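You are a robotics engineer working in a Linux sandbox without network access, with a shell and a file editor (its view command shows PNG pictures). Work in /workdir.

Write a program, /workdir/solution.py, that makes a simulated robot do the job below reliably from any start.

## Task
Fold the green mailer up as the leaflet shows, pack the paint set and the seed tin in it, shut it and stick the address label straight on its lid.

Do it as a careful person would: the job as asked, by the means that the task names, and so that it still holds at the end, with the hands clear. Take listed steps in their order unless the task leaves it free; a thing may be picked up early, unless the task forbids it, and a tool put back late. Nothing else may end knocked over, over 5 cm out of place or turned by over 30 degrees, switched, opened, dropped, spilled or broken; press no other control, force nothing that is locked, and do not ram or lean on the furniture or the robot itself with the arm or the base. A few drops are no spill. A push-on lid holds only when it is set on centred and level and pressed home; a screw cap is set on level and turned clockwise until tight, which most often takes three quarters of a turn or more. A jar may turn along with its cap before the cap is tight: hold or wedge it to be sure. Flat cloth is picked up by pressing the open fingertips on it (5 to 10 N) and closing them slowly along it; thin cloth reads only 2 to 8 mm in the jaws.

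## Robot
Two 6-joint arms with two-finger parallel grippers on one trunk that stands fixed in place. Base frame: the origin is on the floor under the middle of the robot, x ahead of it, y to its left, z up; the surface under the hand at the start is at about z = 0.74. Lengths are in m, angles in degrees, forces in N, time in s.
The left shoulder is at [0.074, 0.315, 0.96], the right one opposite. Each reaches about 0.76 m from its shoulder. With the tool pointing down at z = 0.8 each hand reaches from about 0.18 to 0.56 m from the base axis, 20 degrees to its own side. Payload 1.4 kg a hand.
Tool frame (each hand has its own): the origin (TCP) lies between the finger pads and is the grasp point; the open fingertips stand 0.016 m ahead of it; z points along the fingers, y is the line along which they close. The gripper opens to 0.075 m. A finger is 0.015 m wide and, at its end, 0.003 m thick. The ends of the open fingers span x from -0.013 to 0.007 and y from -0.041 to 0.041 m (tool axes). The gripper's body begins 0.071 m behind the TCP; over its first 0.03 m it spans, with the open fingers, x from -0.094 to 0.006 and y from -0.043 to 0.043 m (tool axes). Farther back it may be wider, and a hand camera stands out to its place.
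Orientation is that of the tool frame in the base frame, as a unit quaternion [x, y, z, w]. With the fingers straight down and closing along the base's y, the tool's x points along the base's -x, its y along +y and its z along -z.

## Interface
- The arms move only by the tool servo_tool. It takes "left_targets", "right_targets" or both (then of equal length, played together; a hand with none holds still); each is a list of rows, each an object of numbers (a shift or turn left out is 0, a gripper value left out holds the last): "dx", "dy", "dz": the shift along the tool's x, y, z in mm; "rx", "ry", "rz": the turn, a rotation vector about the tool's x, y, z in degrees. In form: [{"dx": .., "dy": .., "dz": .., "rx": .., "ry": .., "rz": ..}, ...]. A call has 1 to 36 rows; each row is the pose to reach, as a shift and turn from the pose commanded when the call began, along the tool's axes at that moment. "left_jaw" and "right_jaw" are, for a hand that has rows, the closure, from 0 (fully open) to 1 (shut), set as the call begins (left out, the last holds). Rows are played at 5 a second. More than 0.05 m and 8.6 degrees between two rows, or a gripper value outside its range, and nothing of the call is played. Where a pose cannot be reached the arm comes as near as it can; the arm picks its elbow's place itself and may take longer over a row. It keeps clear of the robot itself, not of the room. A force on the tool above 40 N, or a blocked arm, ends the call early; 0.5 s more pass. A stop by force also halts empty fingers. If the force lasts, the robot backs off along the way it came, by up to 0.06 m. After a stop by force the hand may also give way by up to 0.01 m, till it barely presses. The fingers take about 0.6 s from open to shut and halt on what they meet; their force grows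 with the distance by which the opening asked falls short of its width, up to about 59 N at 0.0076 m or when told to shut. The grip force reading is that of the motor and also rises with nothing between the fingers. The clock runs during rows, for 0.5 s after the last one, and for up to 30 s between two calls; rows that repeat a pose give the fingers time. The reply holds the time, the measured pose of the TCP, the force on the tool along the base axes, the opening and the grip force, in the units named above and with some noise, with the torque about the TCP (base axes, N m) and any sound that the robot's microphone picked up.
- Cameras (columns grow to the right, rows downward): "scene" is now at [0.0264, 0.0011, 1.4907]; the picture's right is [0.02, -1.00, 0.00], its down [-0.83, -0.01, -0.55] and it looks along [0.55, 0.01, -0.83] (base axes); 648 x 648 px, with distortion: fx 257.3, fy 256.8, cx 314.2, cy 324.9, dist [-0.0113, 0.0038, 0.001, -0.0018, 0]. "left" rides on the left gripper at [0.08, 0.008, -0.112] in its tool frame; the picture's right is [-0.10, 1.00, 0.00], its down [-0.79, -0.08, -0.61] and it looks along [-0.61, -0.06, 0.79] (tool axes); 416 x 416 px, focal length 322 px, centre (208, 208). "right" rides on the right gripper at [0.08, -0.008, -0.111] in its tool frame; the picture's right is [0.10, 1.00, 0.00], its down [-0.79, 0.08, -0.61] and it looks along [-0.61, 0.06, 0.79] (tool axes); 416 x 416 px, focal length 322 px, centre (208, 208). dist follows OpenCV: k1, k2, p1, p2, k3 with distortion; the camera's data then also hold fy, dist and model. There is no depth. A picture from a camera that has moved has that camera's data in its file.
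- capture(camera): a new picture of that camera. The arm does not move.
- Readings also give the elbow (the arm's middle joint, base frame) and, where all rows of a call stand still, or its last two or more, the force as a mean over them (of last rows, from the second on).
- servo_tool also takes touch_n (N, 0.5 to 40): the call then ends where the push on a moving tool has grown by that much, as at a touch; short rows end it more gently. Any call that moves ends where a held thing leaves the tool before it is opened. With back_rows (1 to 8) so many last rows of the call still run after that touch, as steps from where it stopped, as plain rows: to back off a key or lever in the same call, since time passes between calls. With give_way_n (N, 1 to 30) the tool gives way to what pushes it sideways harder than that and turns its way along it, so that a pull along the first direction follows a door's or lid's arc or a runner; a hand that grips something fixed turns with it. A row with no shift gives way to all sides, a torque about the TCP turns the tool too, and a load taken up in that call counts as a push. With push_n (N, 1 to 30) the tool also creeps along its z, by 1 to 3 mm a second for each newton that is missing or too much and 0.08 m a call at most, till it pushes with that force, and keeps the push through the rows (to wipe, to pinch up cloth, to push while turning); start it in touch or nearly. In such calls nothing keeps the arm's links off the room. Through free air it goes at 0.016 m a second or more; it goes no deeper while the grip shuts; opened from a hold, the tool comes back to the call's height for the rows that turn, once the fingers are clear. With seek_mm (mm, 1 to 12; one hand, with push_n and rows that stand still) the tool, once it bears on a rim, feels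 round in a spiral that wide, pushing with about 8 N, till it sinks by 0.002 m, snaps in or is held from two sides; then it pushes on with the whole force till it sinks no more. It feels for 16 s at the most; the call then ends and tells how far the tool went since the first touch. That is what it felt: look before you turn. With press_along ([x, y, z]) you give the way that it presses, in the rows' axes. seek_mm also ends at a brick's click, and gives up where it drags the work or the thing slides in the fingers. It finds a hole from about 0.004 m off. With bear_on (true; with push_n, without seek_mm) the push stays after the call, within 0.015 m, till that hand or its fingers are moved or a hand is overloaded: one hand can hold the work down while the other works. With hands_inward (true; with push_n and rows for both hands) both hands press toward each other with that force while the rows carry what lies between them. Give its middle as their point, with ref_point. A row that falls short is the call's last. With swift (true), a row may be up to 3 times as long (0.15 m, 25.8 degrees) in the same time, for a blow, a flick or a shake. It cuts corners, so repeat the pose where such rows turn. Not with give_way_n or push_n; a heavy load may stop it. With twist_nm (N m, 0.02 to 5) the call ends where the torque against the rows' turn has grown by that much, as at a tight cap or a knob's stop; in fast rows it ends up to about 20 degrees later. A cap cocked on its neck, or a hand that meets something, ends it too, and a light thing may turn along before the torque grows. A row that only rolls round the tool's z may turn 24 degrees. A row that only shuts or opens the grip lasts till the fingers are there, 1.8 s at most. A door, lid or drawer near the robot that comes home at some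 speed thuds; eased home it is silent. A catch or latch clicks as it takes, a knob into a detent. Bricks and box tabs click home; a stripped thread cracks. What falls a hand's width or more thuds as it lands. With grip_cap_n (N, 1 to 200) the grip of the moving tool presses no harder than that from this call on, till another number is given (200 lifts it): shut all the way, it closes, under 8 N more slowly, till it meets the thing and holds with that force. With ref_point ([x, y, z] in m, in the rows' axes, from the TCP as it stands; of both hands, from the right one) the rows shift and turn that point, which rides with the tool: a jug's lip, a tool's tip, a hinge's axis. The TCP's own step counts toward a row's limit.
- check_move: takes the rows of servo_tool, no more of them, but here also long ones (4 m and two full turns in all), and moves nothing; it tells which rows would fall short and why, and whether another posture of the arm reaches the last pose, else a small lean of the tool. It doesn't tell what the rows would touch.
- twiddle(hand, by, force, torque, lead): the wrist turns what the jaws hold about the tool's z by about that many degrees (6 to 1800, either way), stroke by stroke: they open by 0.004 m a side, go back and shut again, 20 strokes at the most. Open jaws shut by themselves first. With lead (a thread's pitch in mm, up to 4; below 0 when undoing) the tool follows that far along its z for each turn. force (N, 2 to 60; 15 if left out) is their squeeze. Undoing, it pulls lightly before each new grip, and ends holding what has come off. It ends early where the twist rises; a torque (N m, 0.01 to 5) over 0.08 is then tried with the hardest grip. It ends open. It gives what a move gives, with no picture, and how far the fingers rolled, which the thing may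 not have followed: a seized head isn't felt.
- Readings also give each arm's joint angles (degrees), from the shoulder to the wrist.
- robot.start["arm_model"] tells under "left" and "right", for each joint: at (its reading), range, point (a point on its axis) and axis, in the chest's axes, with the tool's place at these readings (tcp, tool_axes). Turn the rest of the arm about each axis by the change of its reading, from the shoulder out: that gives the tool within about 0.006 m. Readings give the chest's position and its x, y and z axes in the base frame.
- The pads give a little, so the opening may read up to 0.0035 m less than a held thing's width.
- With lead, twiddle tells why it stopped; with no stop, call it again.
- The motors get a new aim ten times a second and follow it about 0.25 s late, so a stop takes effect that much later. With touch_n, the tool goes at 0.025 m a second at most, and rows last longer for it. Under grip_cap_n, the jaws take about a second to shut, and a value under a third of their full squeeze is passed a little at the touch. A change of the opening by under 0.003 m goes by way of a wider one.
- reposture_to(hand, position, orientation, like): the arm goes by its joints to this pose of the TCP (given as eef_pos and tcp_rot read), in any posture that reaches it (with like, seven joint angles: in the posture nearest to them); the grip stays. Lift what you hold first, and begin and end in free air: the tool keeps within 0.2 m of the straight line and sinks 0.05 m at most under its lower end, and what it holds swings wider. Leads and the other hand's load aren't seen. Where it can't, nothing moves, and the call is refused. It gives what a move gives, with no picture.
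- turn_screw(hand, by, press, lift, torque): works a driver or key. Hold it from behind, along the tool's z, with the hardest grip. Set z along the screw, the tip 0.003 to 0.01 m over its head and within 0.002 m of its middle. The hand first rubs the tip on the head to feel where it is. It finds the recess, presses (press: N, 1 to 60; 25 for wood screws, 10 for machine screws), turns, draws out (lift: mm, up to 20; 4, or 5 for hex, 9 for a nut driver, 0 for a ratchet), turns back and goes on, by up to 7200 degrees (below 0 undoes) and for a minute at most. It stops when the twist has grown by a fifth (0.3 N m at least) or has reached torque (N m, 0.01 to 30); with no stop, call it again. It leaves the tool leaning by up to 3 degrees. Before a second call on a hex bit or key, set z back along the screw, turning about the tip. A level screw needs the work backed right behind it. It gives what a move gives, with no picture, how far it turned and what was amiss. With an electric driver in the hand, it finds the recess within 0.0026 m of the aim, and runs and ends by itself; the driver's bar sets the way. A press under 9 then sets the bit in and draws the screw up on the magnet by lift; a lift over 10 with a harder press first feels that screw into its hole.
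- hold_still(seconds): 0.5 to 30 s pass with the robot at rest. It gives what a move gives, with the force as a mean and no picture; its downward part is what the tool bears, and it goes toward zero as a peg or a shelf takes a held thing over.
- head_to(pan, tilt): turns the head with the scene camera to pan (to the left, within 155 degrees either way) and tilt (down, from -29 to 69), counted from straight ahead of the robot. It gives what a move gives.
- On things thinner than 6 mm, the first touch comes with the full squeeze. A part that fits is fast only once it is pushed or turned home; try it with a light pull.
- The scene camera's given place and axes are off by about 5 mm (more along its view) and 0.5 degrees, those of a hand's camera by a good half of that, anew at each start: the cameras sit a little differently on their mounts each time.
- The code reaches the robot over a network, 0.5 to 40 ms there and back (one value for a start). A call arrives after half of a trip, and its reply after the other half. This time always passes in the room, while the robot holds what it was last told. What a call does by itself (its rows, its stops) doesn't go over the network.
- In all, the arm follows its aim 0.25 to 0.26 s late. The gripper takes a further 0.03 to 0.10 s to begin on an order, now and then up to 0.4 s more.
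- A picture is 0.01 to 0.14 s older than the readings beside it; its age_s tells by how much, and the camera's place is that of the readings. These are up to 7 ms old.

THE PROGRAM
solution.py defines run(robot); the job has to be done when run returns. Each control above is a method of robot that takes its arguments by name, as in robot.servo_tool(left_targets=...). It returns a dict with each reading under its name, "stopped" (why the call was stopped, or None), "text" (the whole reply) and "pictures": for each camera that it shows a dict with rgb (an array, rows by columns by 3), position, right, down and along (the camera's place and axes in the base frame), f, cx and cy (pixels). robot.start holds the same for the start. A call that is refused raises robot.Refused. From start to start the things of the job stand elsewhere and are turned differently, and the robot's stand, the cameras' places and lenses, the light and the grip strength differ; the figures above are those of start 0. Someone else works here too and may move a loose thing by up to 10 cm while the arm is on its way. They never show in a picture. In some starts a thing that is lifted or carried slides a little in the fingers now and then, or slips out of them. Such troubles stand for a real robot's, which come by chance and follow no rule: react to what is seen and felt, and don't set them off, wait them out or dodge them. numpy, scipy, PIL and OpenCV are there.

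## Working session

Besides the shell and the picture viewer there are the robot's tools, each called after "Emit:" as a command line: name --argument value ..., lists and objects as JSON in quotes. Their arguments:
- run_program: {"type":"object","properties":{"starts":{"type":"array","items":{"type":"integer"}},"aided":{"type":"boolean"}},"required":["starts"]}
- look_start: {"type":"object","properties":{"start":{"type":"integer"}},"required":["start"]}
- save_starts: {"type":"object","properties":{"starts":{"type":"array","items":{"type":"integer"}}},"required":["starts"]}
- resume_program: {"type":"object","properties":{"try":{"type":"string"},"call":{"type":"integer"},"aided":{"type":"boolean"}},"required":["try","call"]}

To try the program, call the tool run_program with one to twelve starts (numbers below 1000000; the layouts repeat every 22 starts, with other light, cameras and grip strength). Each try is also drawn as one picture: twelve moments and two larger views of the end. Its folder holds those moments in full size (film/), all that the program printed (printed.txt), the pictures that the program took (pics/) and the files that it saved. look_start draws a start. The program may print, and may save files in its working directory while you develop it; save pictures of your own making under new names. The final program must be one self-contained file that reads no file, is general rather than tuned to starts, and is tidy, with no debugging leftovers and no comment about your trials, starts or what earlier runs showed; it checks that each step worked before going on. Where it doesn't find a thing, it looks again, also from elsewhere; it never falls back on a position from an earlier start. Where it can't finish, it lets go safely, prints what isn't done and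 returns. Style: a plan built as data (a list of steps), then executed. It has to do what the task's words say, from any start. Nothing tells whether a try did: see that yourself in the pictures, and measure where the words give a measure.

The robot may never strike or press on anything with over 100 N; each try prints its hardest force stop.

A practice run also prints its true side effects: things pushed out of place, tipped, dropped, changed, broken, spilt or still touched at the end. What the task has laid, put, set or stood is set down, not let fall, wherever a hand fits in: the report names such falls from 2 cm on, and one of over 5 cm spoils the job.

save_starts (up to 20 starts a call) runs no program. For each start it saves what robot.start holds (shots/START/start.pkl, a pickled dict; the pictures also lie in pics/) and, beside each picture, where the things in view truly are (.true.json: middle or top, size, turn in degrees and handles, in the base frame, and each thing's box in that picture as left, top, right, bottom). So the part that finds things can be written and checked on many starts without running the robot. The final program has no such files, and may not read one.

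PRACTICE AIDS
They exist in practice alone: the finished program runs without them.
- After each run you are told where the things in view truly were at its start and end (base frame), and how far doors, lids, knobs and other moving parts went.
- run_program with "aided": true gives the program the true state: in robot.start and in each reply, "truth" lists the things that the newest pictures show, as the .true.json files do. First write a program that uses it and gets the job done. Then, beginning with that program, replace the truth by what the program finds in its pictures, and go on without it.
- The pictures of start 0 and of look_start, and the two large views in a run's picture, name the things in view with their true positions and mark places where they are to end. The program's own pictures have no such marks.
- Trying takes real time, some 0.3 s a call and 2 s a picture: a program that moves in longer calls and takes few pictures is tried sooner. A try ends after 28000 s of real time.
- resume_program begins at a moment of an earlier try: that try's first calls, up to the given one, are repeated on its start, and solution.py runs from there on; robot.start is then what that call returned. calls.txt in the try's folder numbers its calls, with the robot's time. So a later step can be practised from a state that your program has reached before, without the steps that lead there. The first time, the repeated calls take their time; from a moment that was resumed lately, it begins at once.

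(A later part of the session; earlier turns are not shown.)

```bash
cd /workdir; cat src/g_fold.py src/k_plan.py
```

```text
# -------------------------------------------------------------------------------------- folding

def press(cell, hand, way):
    """Sets the fingers down on the card and leans on them."""
    cell.travel(hand, above(way.pose, 20), way.opening)
    cell.move({hand: [Way(way.pose), Way(way.pose, way.force * (0, 0, 1))]}, speed=0.035)


def unpress(cell, hand, height=25):
    cell.move({hand: [cell.aimed(hand), above(cell.aimed(hand), height)]})


def stroke(cell, hand, inward, outward, spots, most=4, dwell=0, held=slice(None)):
    """One hand goes through the touches while the other holds the mailer down at one of the spots.
    The crease is given `dwell` seconds to set."""
    ways, hold, worst = plan_pair(cell, hand, inward + outward, spots, held=held)
    inward, outward = ways[:len(inward)], ways[len(inward):]
    yield worst
    press(cell, OTHER[hand], hold)
    cell.travel(hand, inward[0].pose, 0)
    gone = cell.follow(hand, inward[1:], most)
    if dwell:
        cell.wait(dwell)
    cell.move({hand: outward if gone > len(inward) - 3 else [Way(way.pose) for way in inward[gone - 1::-1]]}, speed=0.08)
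    unpress(cell, OTHER[hand])


def prise(cell, hand, panel, edge, spots, passes):
    """Creases a flat panel by the friction of a fingertip on its cut edge, in passes of (push, angle).
    Once the edge stands a little off the table, the pad gets a better hold and needs less push."""
    way, hold, worst = plan_prise(cell, hand, panel, edge, spots)
    inward = unit(way(0, 1).force)
    yield worst
    press(cell, OTHER[hand], hold)
    cell.travel(hand, way(0, 0, 0, 14, 15).pose, way(0).opening)
    for push, goal in passes:
        cell.move({hand: [way(0, 0, 0, 12, 8), way(0, 0, -3, 12)]}, speed=0.025)
        table = max((cell.pose(hand) - way(0).pose)[2, 3] / MM + 1, 0)
        cell.move({hand: [way(0, 0, -1, 12, table), way(0, 3, -1.5, 0, table), way(0, 3, -3, 0, table)]}, speed=0.025)
        cell.move({hand: [way(0, 8, -3, 0, table - 1), way(0, push, -1, 0, table - 1)], OTHER[hand]: [hold] * 2})
        too_low = (cell.pose(hand) - way(0).pose)[2, 3] / MM
        too_near = 3.5 * (cell.push(hand) @ inward - push)
        if too_near > -2 * push:
            cell.move({hand: [way(angle, push, min(angle / 12, 1.8), too_near, 1 + too_low)
                              for angle in np.linspace(0, goal, 7)[1:]]})
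            cell.wait(2)
        cell.move({hand: [Way(cell.pose(hand)), way(goal - 15, 0, 0, 18, 10), way(goal / 3, 0, 0, 18)],
                   OTHER[hand]: [Way(hold.pose, hold.force * (0, 0, 1))] * 3})
    unpress(cell, OTHER[hand])


def prise_wing(cell, hand):
    s = SIDE[hand]
    yield from prise(cell, hand, hand + ' lid wing', (s * 136, 187), [(-s * 50, 187), (-s * 20, 187)], [(11, 32), (5, 50)])


def under_wing(mailer, hand):
    """Touches that bring the fingertips under the lid's raised wing."""
    s = SIDE[hand]
    return [Touch(mailer, None, (s * 155, 187, 15)), Touch(mailer, None, (s * 150, 187, 4)),
            Touch(mailer.changed({hand + ' lid wing': 50}), None, (s * 100, 187, 3), wedge=(-s, 0))]


def crease_front(cell, hand):
    """Rears the mailer up from its front wall, which then stands high enough for a finger."""
    s, spot = SIDE[hand], (SIDE[hand] * 58, 187, 0)
    entry = under_wing(cell.mailer, hand)
    up = arc(entry[-1].mailer.changed({'rear': 6, FRONT: 6, BACK: 4, 'lid': 2}),
             {'rear': 72, FRONT: 72, BACK: 8, 'lid': 4}, 'lid', spot, 1)
    ease = arc(up[-1].mailer, {'rear': 38, FRONT: 38, BACK: 0, 'lid': 0}, 'lid', spot)[1:]
    down = arc(ease[-1].mailer, {'rear': 8}, 'lid', spot)[1:] + [Touch(entry[-1].mailer, None, (s * 160, 187, 10))]
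    ways, hold, worst = plan_pair(cell, hand, entry + up + ease + down, [(0, -73), (s * 25, -73)], held=slice(-len(down)))
    yield worst
    press(cell, OTHER[hand], hold)
    cell.travel(hand, ways[0].pose, 0)
    cell.move({hand: ways[1:-len(down)]}, speed=0.07)
    unpress(cell, OTHER[hand], 60)
    cell.move({hand: ways[-len(down):]})


def raise_back(cell, hand):
    s, spot = SIDE[hand], (SIDE[hand] * 58, 187, 0)
    entry = under_wing(cell.mailer, hand)
    up = arc(entry[-1].mailer.changed({BACK: 12, 'lid': 5}), {BACK: 100, 'lid': 7}, 'lid', spot, (1.7, 1.2))
    ease = arc(up[-1].mailer, {BACK: 42, 'lid': 0}, 'lid', spot, (1, 0), (s * 58, 187, 12))
    yield from stroke(cell, hand, entry + up, ease + [Touch(ease[-1].mailer, 'lid', (s * 150, 187, 12))],
                      [(-s * 40, -10), (-s * 20, -10), (-s * 40, -25), (-s * 20, -25)])


def stand_front(cell, hand):
    x, mailer = SIDE[hand] * 15, cell.mailer
    up = arc(mailer, {FRONT: 146}, FRONT, (x, -110, 0), (1, 3), (x, -108, 0))
    ease = arc(up[-2].mailer, {FRONT: 80}, FRONT, (x, -108, 0), (2, 0), (x, -110, 10))
    yield from stroke(cell, hand, [Touch(mailer, FRONT, (x, -122, 10))] + up, ease, [(-x, 22), (-2 * x, 22)], 8, 30)


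def stand_back(cell, hand):
    s, mailer, spot = SIDE[hand], cell.mailer, (SIDE[hand] * 45, 170, 0)
    entry = [Touch(mailer, 'lid', (s * x, 170, 14)) for x in (150, 45)]
    up = arc(mailer, {BACK: 137, 'lid': 10}, 'lid', spot, (0.3, 1.5)) + [Touch(mailer.changed({BACK: 142, 'lid': 16}), 'lid', spot, 2)]
    ease = arc(up[-2].mailer, {BACK: 78, 'lid': 2}, 'lid', spot, (1, 0), (s * 45, 170, 12))
    yield from stroke(cell, hand, entry + up, ease + [Touch(ease[-1].mailer, 'lid', (s * 150, 170, 12))],
                      [(-s * 140, 0), (-s * 125, -10), (-s * 175, 0)], dwell=30)


def fold_ear(cell, hand, wall):
    s, mailer, ear = SIDE[hand], cell.mailer, f"{hand} {wall.split()[0]} ear"
    x, y = s * 132, 72 * (1 if wall == BACK else -1)
    fold = arc(mailer, {ear: 146, wall: 86}, ear, (x, y, 0), 1.1, step=20)
    ease = arc(fold[-1].mailer, {ear: 75}, ear, (x, y, 0), 0, (x, y, 10))
    yield from stroke(cell, hand, [Touch(mailer, ear, (s * 150, y * 1.1, 12)), Touch(mailer, ear, (x, y, 10))] + fold, ease,
                      [(-s * 30, 0), (-s * 45, 0), (-s * 30, -y / 4)], 2.5, 15)


def side_panels(hand):
    return [f'{hand} {name}' for name in ('outer wall', 'wall top', 'inner wall', 'front ear', 'back ear')]


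def prise_side(cell, hand):
    s = SIDE[hand]
    yield from prise(cell, hand, hand + ' wall top', (s * 225.6, 0), [(-s * 40, 0), (-s * 20, 0)], [(11, 38), (5, 50)])


def plan_brace(cell, hand, push, other_ways):
    """The ways on which the hand first holds the mailer and then braces it, for the far side to be folded.
    While its own side is still loose, a finger on each of its ears draws the front and back walls upright."""
    s, mailer, ears = SIDE[hand], cell.mailer, (hand + ' front ear', hand + ' back ear')
    square = mailer.changed({FRONT: 90, BACK: 90})
    if mailer[hand + ' inner wall'] > 150:
        hold, cost = plan_hold(cell, hand, [(s * 50, 0), (s * 35, 0)], -(push + 3) * UP, [square], other_ways)
        return (hold, hold), cost

    def way(state, lean, skew, newtons, narrower):
        frames = state.frames()
        a, b = [apply(frames[ear] @ inverse(PANELS[ear].hinge), np.array([s * 128, y, CARD / 2]) * MM)
                for ear, y in zip(ears, (-110, 110))]
        return Way(shift((a + b) / 2) @ turn('z', mailer['yaw'] + 90 - (90 - skew) * s) @ turn('y', lean) @ DOWN
                   @ shift(13 * MM, 0, -7 * MM), -newtons * UP, np.linalg.norm(a - b) / MM - narrower)

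    options = [[way(mailer, lean, skew, 5.6, 4), way(square, lean, skew, push, 12)]
               for lean in (45, 40, 35, 30) for skew in (0, 4, 8, 12, 16)]
    return best_ways(cell, hand, options, [mailer, square], other_ways, ears)


def plan_rolling(cell, hand):
    """The ways on which the outer fingertip holds the side against the ears while the inner one
    rolls the inner wall down, and their strain."""
    s, mailer, names = SIDE[hand], cell.mailer, side_panels(hand)[:3]
    outer, *rest = np.clip([mailer[name] for name in names], (48, 0, 0), (75, 50, 115))
    # the three creases; the outer fingertip's height on the wall, its gap and the opening (mm);
    # the outward lean; the inward and downward push
    stages = [((outer, *rest), 48, 45, 45, 48, 0, 0), ((77, *rest), 48, 6, 44, 48, 1, 0.7),
              ((91, 45, 72), 48, 0, 37, 46, 3.4, 2.7), ((91, 65, 104), 47, 0, 31, 32, 2.4, 4.5),
              ((91, 80, 119), 42, 0, 34.5, 19, 1.8, 5), ((90, 93, 134), 32, 0, 38, 10, 1.3, 5),
              ((90, 98, 146), 28, 0, 33, 4, 1.3, 4), ((90, 98, 157), 23, 0, 27, 1, 1.3, 3),
              ((90, 98, 158), 24, 0, 27, -1, 1, 1.5)]
    states = [mailer.changed({FRONT: 90, BACK: 90, **dict(zip(names, row[0]))}) for row in stages]

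    def way(wall, tilt, height, gap, opening, lean, inward, down):
        tip = shift(apply(wall, (0, height * MM, -CARD / 2 * MM))) @ turn('z', mailer['yaw']) @ shift(s * gap * MM, 0, 0)
        return Way(tip @ turn('y', s * lean) @ shift(-s * opening / 2 * MM, 0, 0) @ turn('z', 90) @ DOWN
                   @ turn('y', -tilt) @ shift(0, 0, -16 * MM), wall[:3, 2] * inward - UP * down, opening)

    options = [[way(state.frames()[names[0]], tilt, *row[1:]) for state, row in zip(states, stages)] for tilt in range(25, 51, 5)]
    return best_ways(cell, hand, options, states, skip=side_panels(hand))


def squeeze_side(cell, hand, pose):
    """Astride the side, the fingers squeeze it flat and then stroke down it lightly, till its tabs
    click. Rocking makes the pads slide where they would stick."""
    for depth, grip, drag, rock in ((0, 3, 7, 0), (2, 2, 8, 4), (5, 1, 8, 5), (6, 2, 8, 5), (6, 3, 7, 0), (8, 2, 8, 5)):
        cell.move({hand: [Way(above(pose, -depth), -2 * UP)] * 6}, jaws={hand: 0}, grip_cap_n=60)
        cell.set_jaws(hand, 0, 5, grip_cap_n=grip)
        cell.move({hand: [Way(above(pose, -depth - 2) @ turn('y', rock * way), -drag * UP) for way in (0, 1, -1, 1, -1, 0)]})
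        if cell.clicks:
            break
    cell.move({hand: [cell.pose(hand)]})
    cell.set_jaws(hand, 30, grip_cap_n=60)
    unpress(cell, hand, 70)


def astride(cell, hand, pose):
    """From the pose in which the rolling ends, that with the side midway between the fingers."""
    return shift(cell.mailer.pose[:3, 0] * SIDE[hand] * 9 * MM) @ pose


def roll_side(cell, hand):
    """Rolls the inner wall down, with more push where the hand stays too high, and squeezes it flat."""
    other = OTHER[hand]
    ways, worst = plan_rolling(cell, hand)
    (hold, brace), cost = plan_brace(cell, other, 7, ways[-4:])
    yield max(worst, cost)
    press(cell, other, hold)
    cell.clicks, extra = 0, 0
    cell.travel(hand, ways[0].pose, ways[0].opening)
    for stage, way in enumerate(ways[1:], 1):
        cell.move({hand: [Way(way.pose, way.force - extra * UP)]}, jaws={hand: way.opening}, grip_cap_n=20)
        if stage in (2, 3):
            cell.move({other: [brace] * 4}, jaws={other: brace.opening}, grip_cap_n=8)
        if way is ways[-2]:
            cell.wait(25)
        too_high = (cell.pose(hand) - way.pose)[2, 3] / MM
        extra = np.clip(extra + too_high / 7, -2, 5) if stage > 2 else 0
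    if too_high > 14:
        raise Trouble('the inner wall will not go down')
    squeeze_side(cell, hand, astride(cell, hand, above(cell.pose(hand), -too_high)))
    unpress(cell, other)


def raise_side(cell, hand):
    """Stands the side up against the ears. The fingers then let it back, start anew and wipe over it,
    so near the crease on top of the outer wall that this one breaks before the next one gives."""
    s, other, mailer = SIDE[hand], OTHER[hand], cell.mailer
    names = outer, top, inner = side_panels(hand)[:3]
    more = np.clip(mailer[inner] - 18, 0, 18)
    lifted = mailer.changed({top: 4, inner: 28 + more})
    entry = [Touch(mailer, None, (s * 243, 0, 20)), Touch(mailer, None, (s * 237, 0, 4)),
             Touch(lifted.changed({outer: 4}), None, (s * 210, 0, 5), wedge=(-s, 0))]
    up = arc(lifted.changed({outer: 14}), {outer: 86}, inner, (s * 192, 0, 0), 1.5, (s * 180, 0, 0), 20)
    anew = [Touch(lifted.changed({outer: 38}), inner, (s * x, 0, 3)) for x in (180, 170)]
    anew += arc(lifted.changed({outer: 56}), {outer: 90}, inner, (s * 170, 0, 0), (0.6, 1.5), (s * 172, 0, 0), 20)
    over = [Touch(mailer.changed(dict(zip(names, np.add(angles, (0, 0, more))))), inner, (s * x, 0, 0), push)
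            for *angles, x, push in ((93, 9, 40, 174, 4), (95, 16, 54, 177, 6), (96, 30, 72, 181, 6), (96, 48, 90, 185, 4),
                                     (95, 58, 102, 186, 4))]
    ease = arc(over[-1].mailer, {outer: 50, top: 32, inner: 55}, inner, over[-1].spot, 0, (s * 178, 0, 18), 20)
    ways, worst = plan_stroke(cell, hand, entry + up + anew + over + ease)
    (hold, brace), cost = plan_brace(cell, other, 12, ways[-10::2])
    yield max(worst, cost)
    press(cell, other, hold)
    cell.travel(hand, ways[0].pose, 0)
    cell.follow(hand, ways[1:-len(over + ease)], 8)
    cell.move({other: [brace] * 5}, jaws={other: brace.opening}, grip_cap_n=8)
    cell.follow(hand, ways[-len(over + ease):-len(ease)], 8)
    cell.wait(8)
    cell.move({hand: ways[-len(ease):]}, speed=0.08)
    unpress(cell, other)


def seat_side(cell, hand):
    """Presses on top of the folded side to set its tabs home. If they have not clicked, it is squeezed anew."""
    way, worst = plan_ridge(cell, hand, [cell.mailer])
    yield worst
    press(cell, hand, way)
    cell.wait(3)
    unpress(cell, hand)
    if cell.clicks:
        cell.locked.update(side_panels(hand))
        cell.mailer.update(zip(side_panels(hand), (90, 90, 180, 90, 90)))
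    else:
        pose = astride(cell, hand, plan_rolling(cell, hand)[0][-1].pose)
        cell.travel(hand, above(pose, 60), 34)
        cell.move({hand: [pose]})
        squeeze_side(cell, hand, pose)


# ----------------------------------------------------------------------------------------- plan

# Where the mailer should lie: about this x (mm) and yaw, and so far (mm) from the table's edge.
# It is left at a place that suits the step unless that is odder than `leeway`.
Station = namedtuple('Station', 'x yaw footing leeway')
NEAR, REARING, FOLDING = Station(345, -90, 15, 0.3), Station(405, -85, 105, 0.3), Station(405, -90, 70, 0.3)
SHUTTING, TUCKING, LABELLING = Station(430, -90, 70, 0.6), Station(430, -90, 60, 2), Station(430, -90, 60, 3)

# creases: for each, the least angle that shows success, and the usual one. proof: a further test.
# needs: earlier steps that must still hold. hides: creases that end square and out of sight. ease: the strain
# above which a better place for the mailer is sought. Unless `vital`, a failed step is passed over.
Step = namedtuple('Step', 'what action args station creases needs proof hides ease vital',
                  defaults=[(), None, {}, (), lambda cell: True, (), 1.2, True])


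def make_plan():
    wings = [hand + ' lid wing' for hand in HANDS]
    plan = [
        Step('find everything on the table', survey),
        *[Step(f'calibrate the {hand} arm', calibrate, [hand]) for hand in HANDS],
        Step('prise a lid wing up', prise_wing, ['left'], NEAR, {wings[0]: (14, 25)}),
        Step('crease the front wall', crease_front, ['left'], REARING, {FRONT: (20, 36)}, ['prise a lid wing up'], ease=1.8),
        Step('crease the back wall', raise_back, ['left'], FOLDING, {BACK: (28, 45)}, ['prise a lid wing up'], ease=1.8),
        Step('stand the front wall up', stand_front, ['left'], FOLDING, {FRONT: (74, 83)}),
        Step('stand the back wall up', stand_back, ['left'], FOLDING, {BACK: (74, 83), 'lid': (-20, 4)}, ease=1.5),
        *[Step(f'fold the {hand} {end} ear in', fold_ear, [hand, end + ' wall'], FOLDING, {f'{hand} {end} ear': (70, 82)})
          for hand in HANDS for end in ('back', 'front')],
        *[Step(f'prise the {hand} side up', prise_side, [hand], FOLDING, {hand + ' inner wall': (10, 18)}, ease=0.7)
          for hand in HANDS]]
    for hand in HANDS:
        outer, top, inner, *ears = side_panels(hand)
        plan += [
            Step(f'raise the {hand} side', raise_side, [hand], FOLDING, {outer: (28, 50), top: (0, 32), inner: (30, 54)},
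                 [*[f'fold the {ear} in' for ear in ears], f'prise the {hand} side up'], ease=1.4),
            Step(f'roll the {hand} side in', roll_side, [hand], FOLDING, {outer: (75, 90), top: (0, 80), inner: (155, 180)}, ease=1.6),
            Step(f"click the {hand} side's tabs home", seat_side, [hand], None, {inner: (155, 180)}, [f'roll the {hand} side in'],
                 lambda cell, inner=inner: inner in cell.locked)]
    for name in GIFTS:
        plan += [
            Step(f'find the {name}', locate, ['left', name], proof=lambda cell, name=name: name in cell.found),
            Step(f'bring the {name} within reach', draw_nearer, ['left', name], needs=[f'find the {name}'],
                 proof=partial(within_reach, hand='left', name=name)),
            Step(f'pack the {name}', pack, ['left', name], SHUTTING, needs=[f'bring the {name} within reach'],
                 proof=lambda cell, name=name: name in cell.packed, ease=1.6),
            Step(f'move the {name} clear of the walls', settle, ['left', name], SHUTTING,
                 proof=partial(berthed, name=name), ease=2, vital=False)]
    return plan + [
        *[Step(f'fold the {wing} in', fold_wing, [hand], SHUTTING, {wing: (78, 88)}, ease=2) for hand, wing in zip(HANDS, wings)],
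        Step('crease the tuck flap', fold_flap, ['left'], SHUTTING, {FLAP: (35, 52), 'lid': (-20, 0)}, ease=2),
        Step('lower the lid', lower_lid, ['left'], SHUTTING, {'lid': (35, 48), FLAP: (0, 49)},
             [f'fold the {wing} in' for wing in wings], ease=2),
        Step('curl the flap under', curl_flap, ['left'], TUCKING, {FLAP: (57, 66)}, ['lower the lid'], ease=2.5),
        Step('tuck the flap in', tuck_flap, ['left'], TUCKING, {'lid': (60, 70), FLAP: (80, 103)},
             ['lower the lid', 'curl the flap under'], hides=[FLAP, FRONT, BACK, *wings], ease=2.5),
        Step('square the walls', square_walls, ['left'], TUCKING, ease=3, vital=False),
        Step('press the lid shut', press_lid, ['left'], None, {'lid': (86, 92)}),
        Step('find the label', locate_label, ['right'], proof=lambda cell: LABEL in cell.found),
        Step('stick the label on the lid', stick_label, ['right'], LABELLING, needs=['find the label'],
             proof=lambda cell: LABEL not in cell.blocks, ease=1.8),
        Step('press the label down', press_label, [], LABELLING, ease=2, vital=False),
        Step('leave the lid shut', press_lid, ['left'], None, {'lid': (86, 92)}, proof=lambda cell: cell.mailer['lid'] >= 86)]


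def imagined(cell, mailer):
    twin = copy(cell)
    twin.mailer = mailer
    return twin


def choose_place(cell, step, strain_here):
    """Where the mailer should lie for the step, which is rehearsed at the likeliest places."""
    mailer, station = cell.mailer, step.station
    least = cell.table_edge / MM + station.footing

    def oddness(x, y, yaw):
        return ((x - max(station.x, least)) / 70) ** 2 + ((y + 10) / 200) ** 2 + (wrap(yaw - station.yaw) / 45) ** 2 + lack(x, least - 15, least)

    odd = oddness(mailer['x'], mailer['y'], mailer['yaw'])
    if strain_here < step.ease and odd < station.leeway:
        return mailer
    places = np.stack(np.meshgrid(*PLACES.values(), indexing='ij'), -1).reshape(-1, 3)
    odds = oddness(*places.T) + lack(clearances(cell)[0].ravel(), 0.002, 0.025) ** 2
    best, least_cost, fresh = mailer, strain_here + odd - 0.3, miss(mailer, dict(zip(PLACES, places.T))) > 1.3
    for count in range(40):
        number = np.where(fresh, odds, np.inf).argmin()
        if odds[number] > least_cost or count > 0 and least_cost < step.ease + count / 12:
            break
        there = mailer.changed(dict(zip(PLACES, map(float, places[number]))))
        cost = next(step.action(imagined(cell, there), *step.args)) + odds[number]
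        if cost < least_cost:
            best, least_cost = there, cost
        fresh &= np.linalg.norm((places - places[number]) / (28, 45, 9), axis=1) > 1 + count / 30
    return best


def let_go(cell):
    """Takes the hands off the mailer and puts back what they carry."""
    for hand in HANDS:
        with suppress(Trouble, cell.robot.Refused):
            cell.move({hand: [cell.pose(hand)]}, jaws={} if hand in cell.taken_from else {hand: min(cell.grip(hand) + 15, OPEN)})
            if not cell.idle(hand):
                pose, arm = cell.pose(hand), cell.arms[hand]
                exits = np.array([above(pose, up) @ shift(0, 0, -back * MM) for up, back in ((40, 0), (25, 25), (5, 40), (15, 0))])
                q = arm.joints(exits)
                cell.move({hand: [exits[np.where(arm.slack(q) > 1, cell.room(hand, q, 0, cell.mailer), -1).argmax()]]})
    for hand, way in list(cell.taken_from.items()):
        with suppress(Trouble, cell.robot.Refused):
            if cell.grip(hand) > 10 or way.opening < OPEN:
                cell.travel(hand, above(way.pose, 40))
                cell.move({hand: [way]})
            cell.release(hand, way.opening)
            cell.move({hand: [cell.aimed(hand) @ shift(0, 0, -0.04)]})


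class Foreman:
    """Carries a plan out, checking each step and trying it again where it has failed."""

    TRIES = 4

    def __init__(self, cell, plan):
        self.cell, self.steps = cell, {step.what: step for step in plan}
        self.tried, self.finished, self.failures = set(), set(), Counter()

    def bent(self, step):
        return all(self.cell.mailer[name] >= least for name, (least, _) in step.creases.items())

    def holds(self, step):
        if step.proof is not Step._field_defaults['proof']:
            return step.proof(self.cell)
        return step.what in (self.tried if step.creases else self.finished) and self.bent(step)

    def prepare(self, step):
        """The step's action, planned and ready, with the mailer at a place that suits it."""
        action = step.action(self.cell, *step.args)
        worst, step = next(action), step._replace(ease=step.ease / (1 + self.failures[step.what]))
        if step.station and (place := choose_place(self.cell, step, worst)) is not self.cell.mailer:
            slide(self.cell, place)
            observe(self.cell, watch(self.cell))
            action = step.action(self.cell, *step.args)
            worst = next(action)
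        if worst > 5:
            raise Trouble('the hands have no room for it')
        return action

    def act(self, step):
        action = self.prepare(step)
        self.tried.add(step.what)
        perform(action)
        self.finished.add(step.what)

    def inspect(self, step):
        """Matches the pictures with the mailer as the step should leave it, and as it was before."""
        cell, unchanged = self.cell, copy(self.cell)
        if step.what in self.tried:
            cell.mailer = cell.mailer.changed({name: usual for name, (_, usual) in step.creases.items()})
        views = watch(cell)
        doubt = observe(unchanged, list(map(copy, views))) - observe(cell, views, step.hides)
        if doubt > (50 if self.bent(step) else -20):
            cell.mailer = unchanged.mailer
        if self.bent(step):
            cell.mailer = cell.mailer.changed(dict.fromkeys(step.hides, 90))
            cell.locked.update(step.hides)

    def attempt(self, step):
        for part in [self.act] + [self.inspect] * bool(step.creases or step.station):
            try:
                part(step)
            except Exception as trouble:
                print(f'While trying to {step.what}: {trouble}')
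                let_go(self.cell)

    def ensure(self, step):
        """Whether the step holds in the end."""
        while not self.holds(step):
            if self.failures[step.what] >= self.TRIES or not all(self.ensure(self.steps[need]) for need in step.needs):
                return False
            if not self.holds(step):
                self.attempt(step)
                self.failures[step.what] += not self.holds(step)
        return True

    def carry_out(self):
        """Gives the steps that are not done."""
        undone = list(self.steps)
        for step in self.steps.values():
            if self.ensure(step):
                undone.remove(step.what)
            elif step.vital:
                break
        return undone


def run(robot):
    cell = Cell(robot)
    undone = Foreman(cell, make_plan()).carry_out()
    let_go(cell)
    with suppress(Trouble, robot.Refused):
        cell.park()
    print('Not done: ' + '; '.join(undone) if undone else 'The mailer is folded, packed, shut and labelled.')
```

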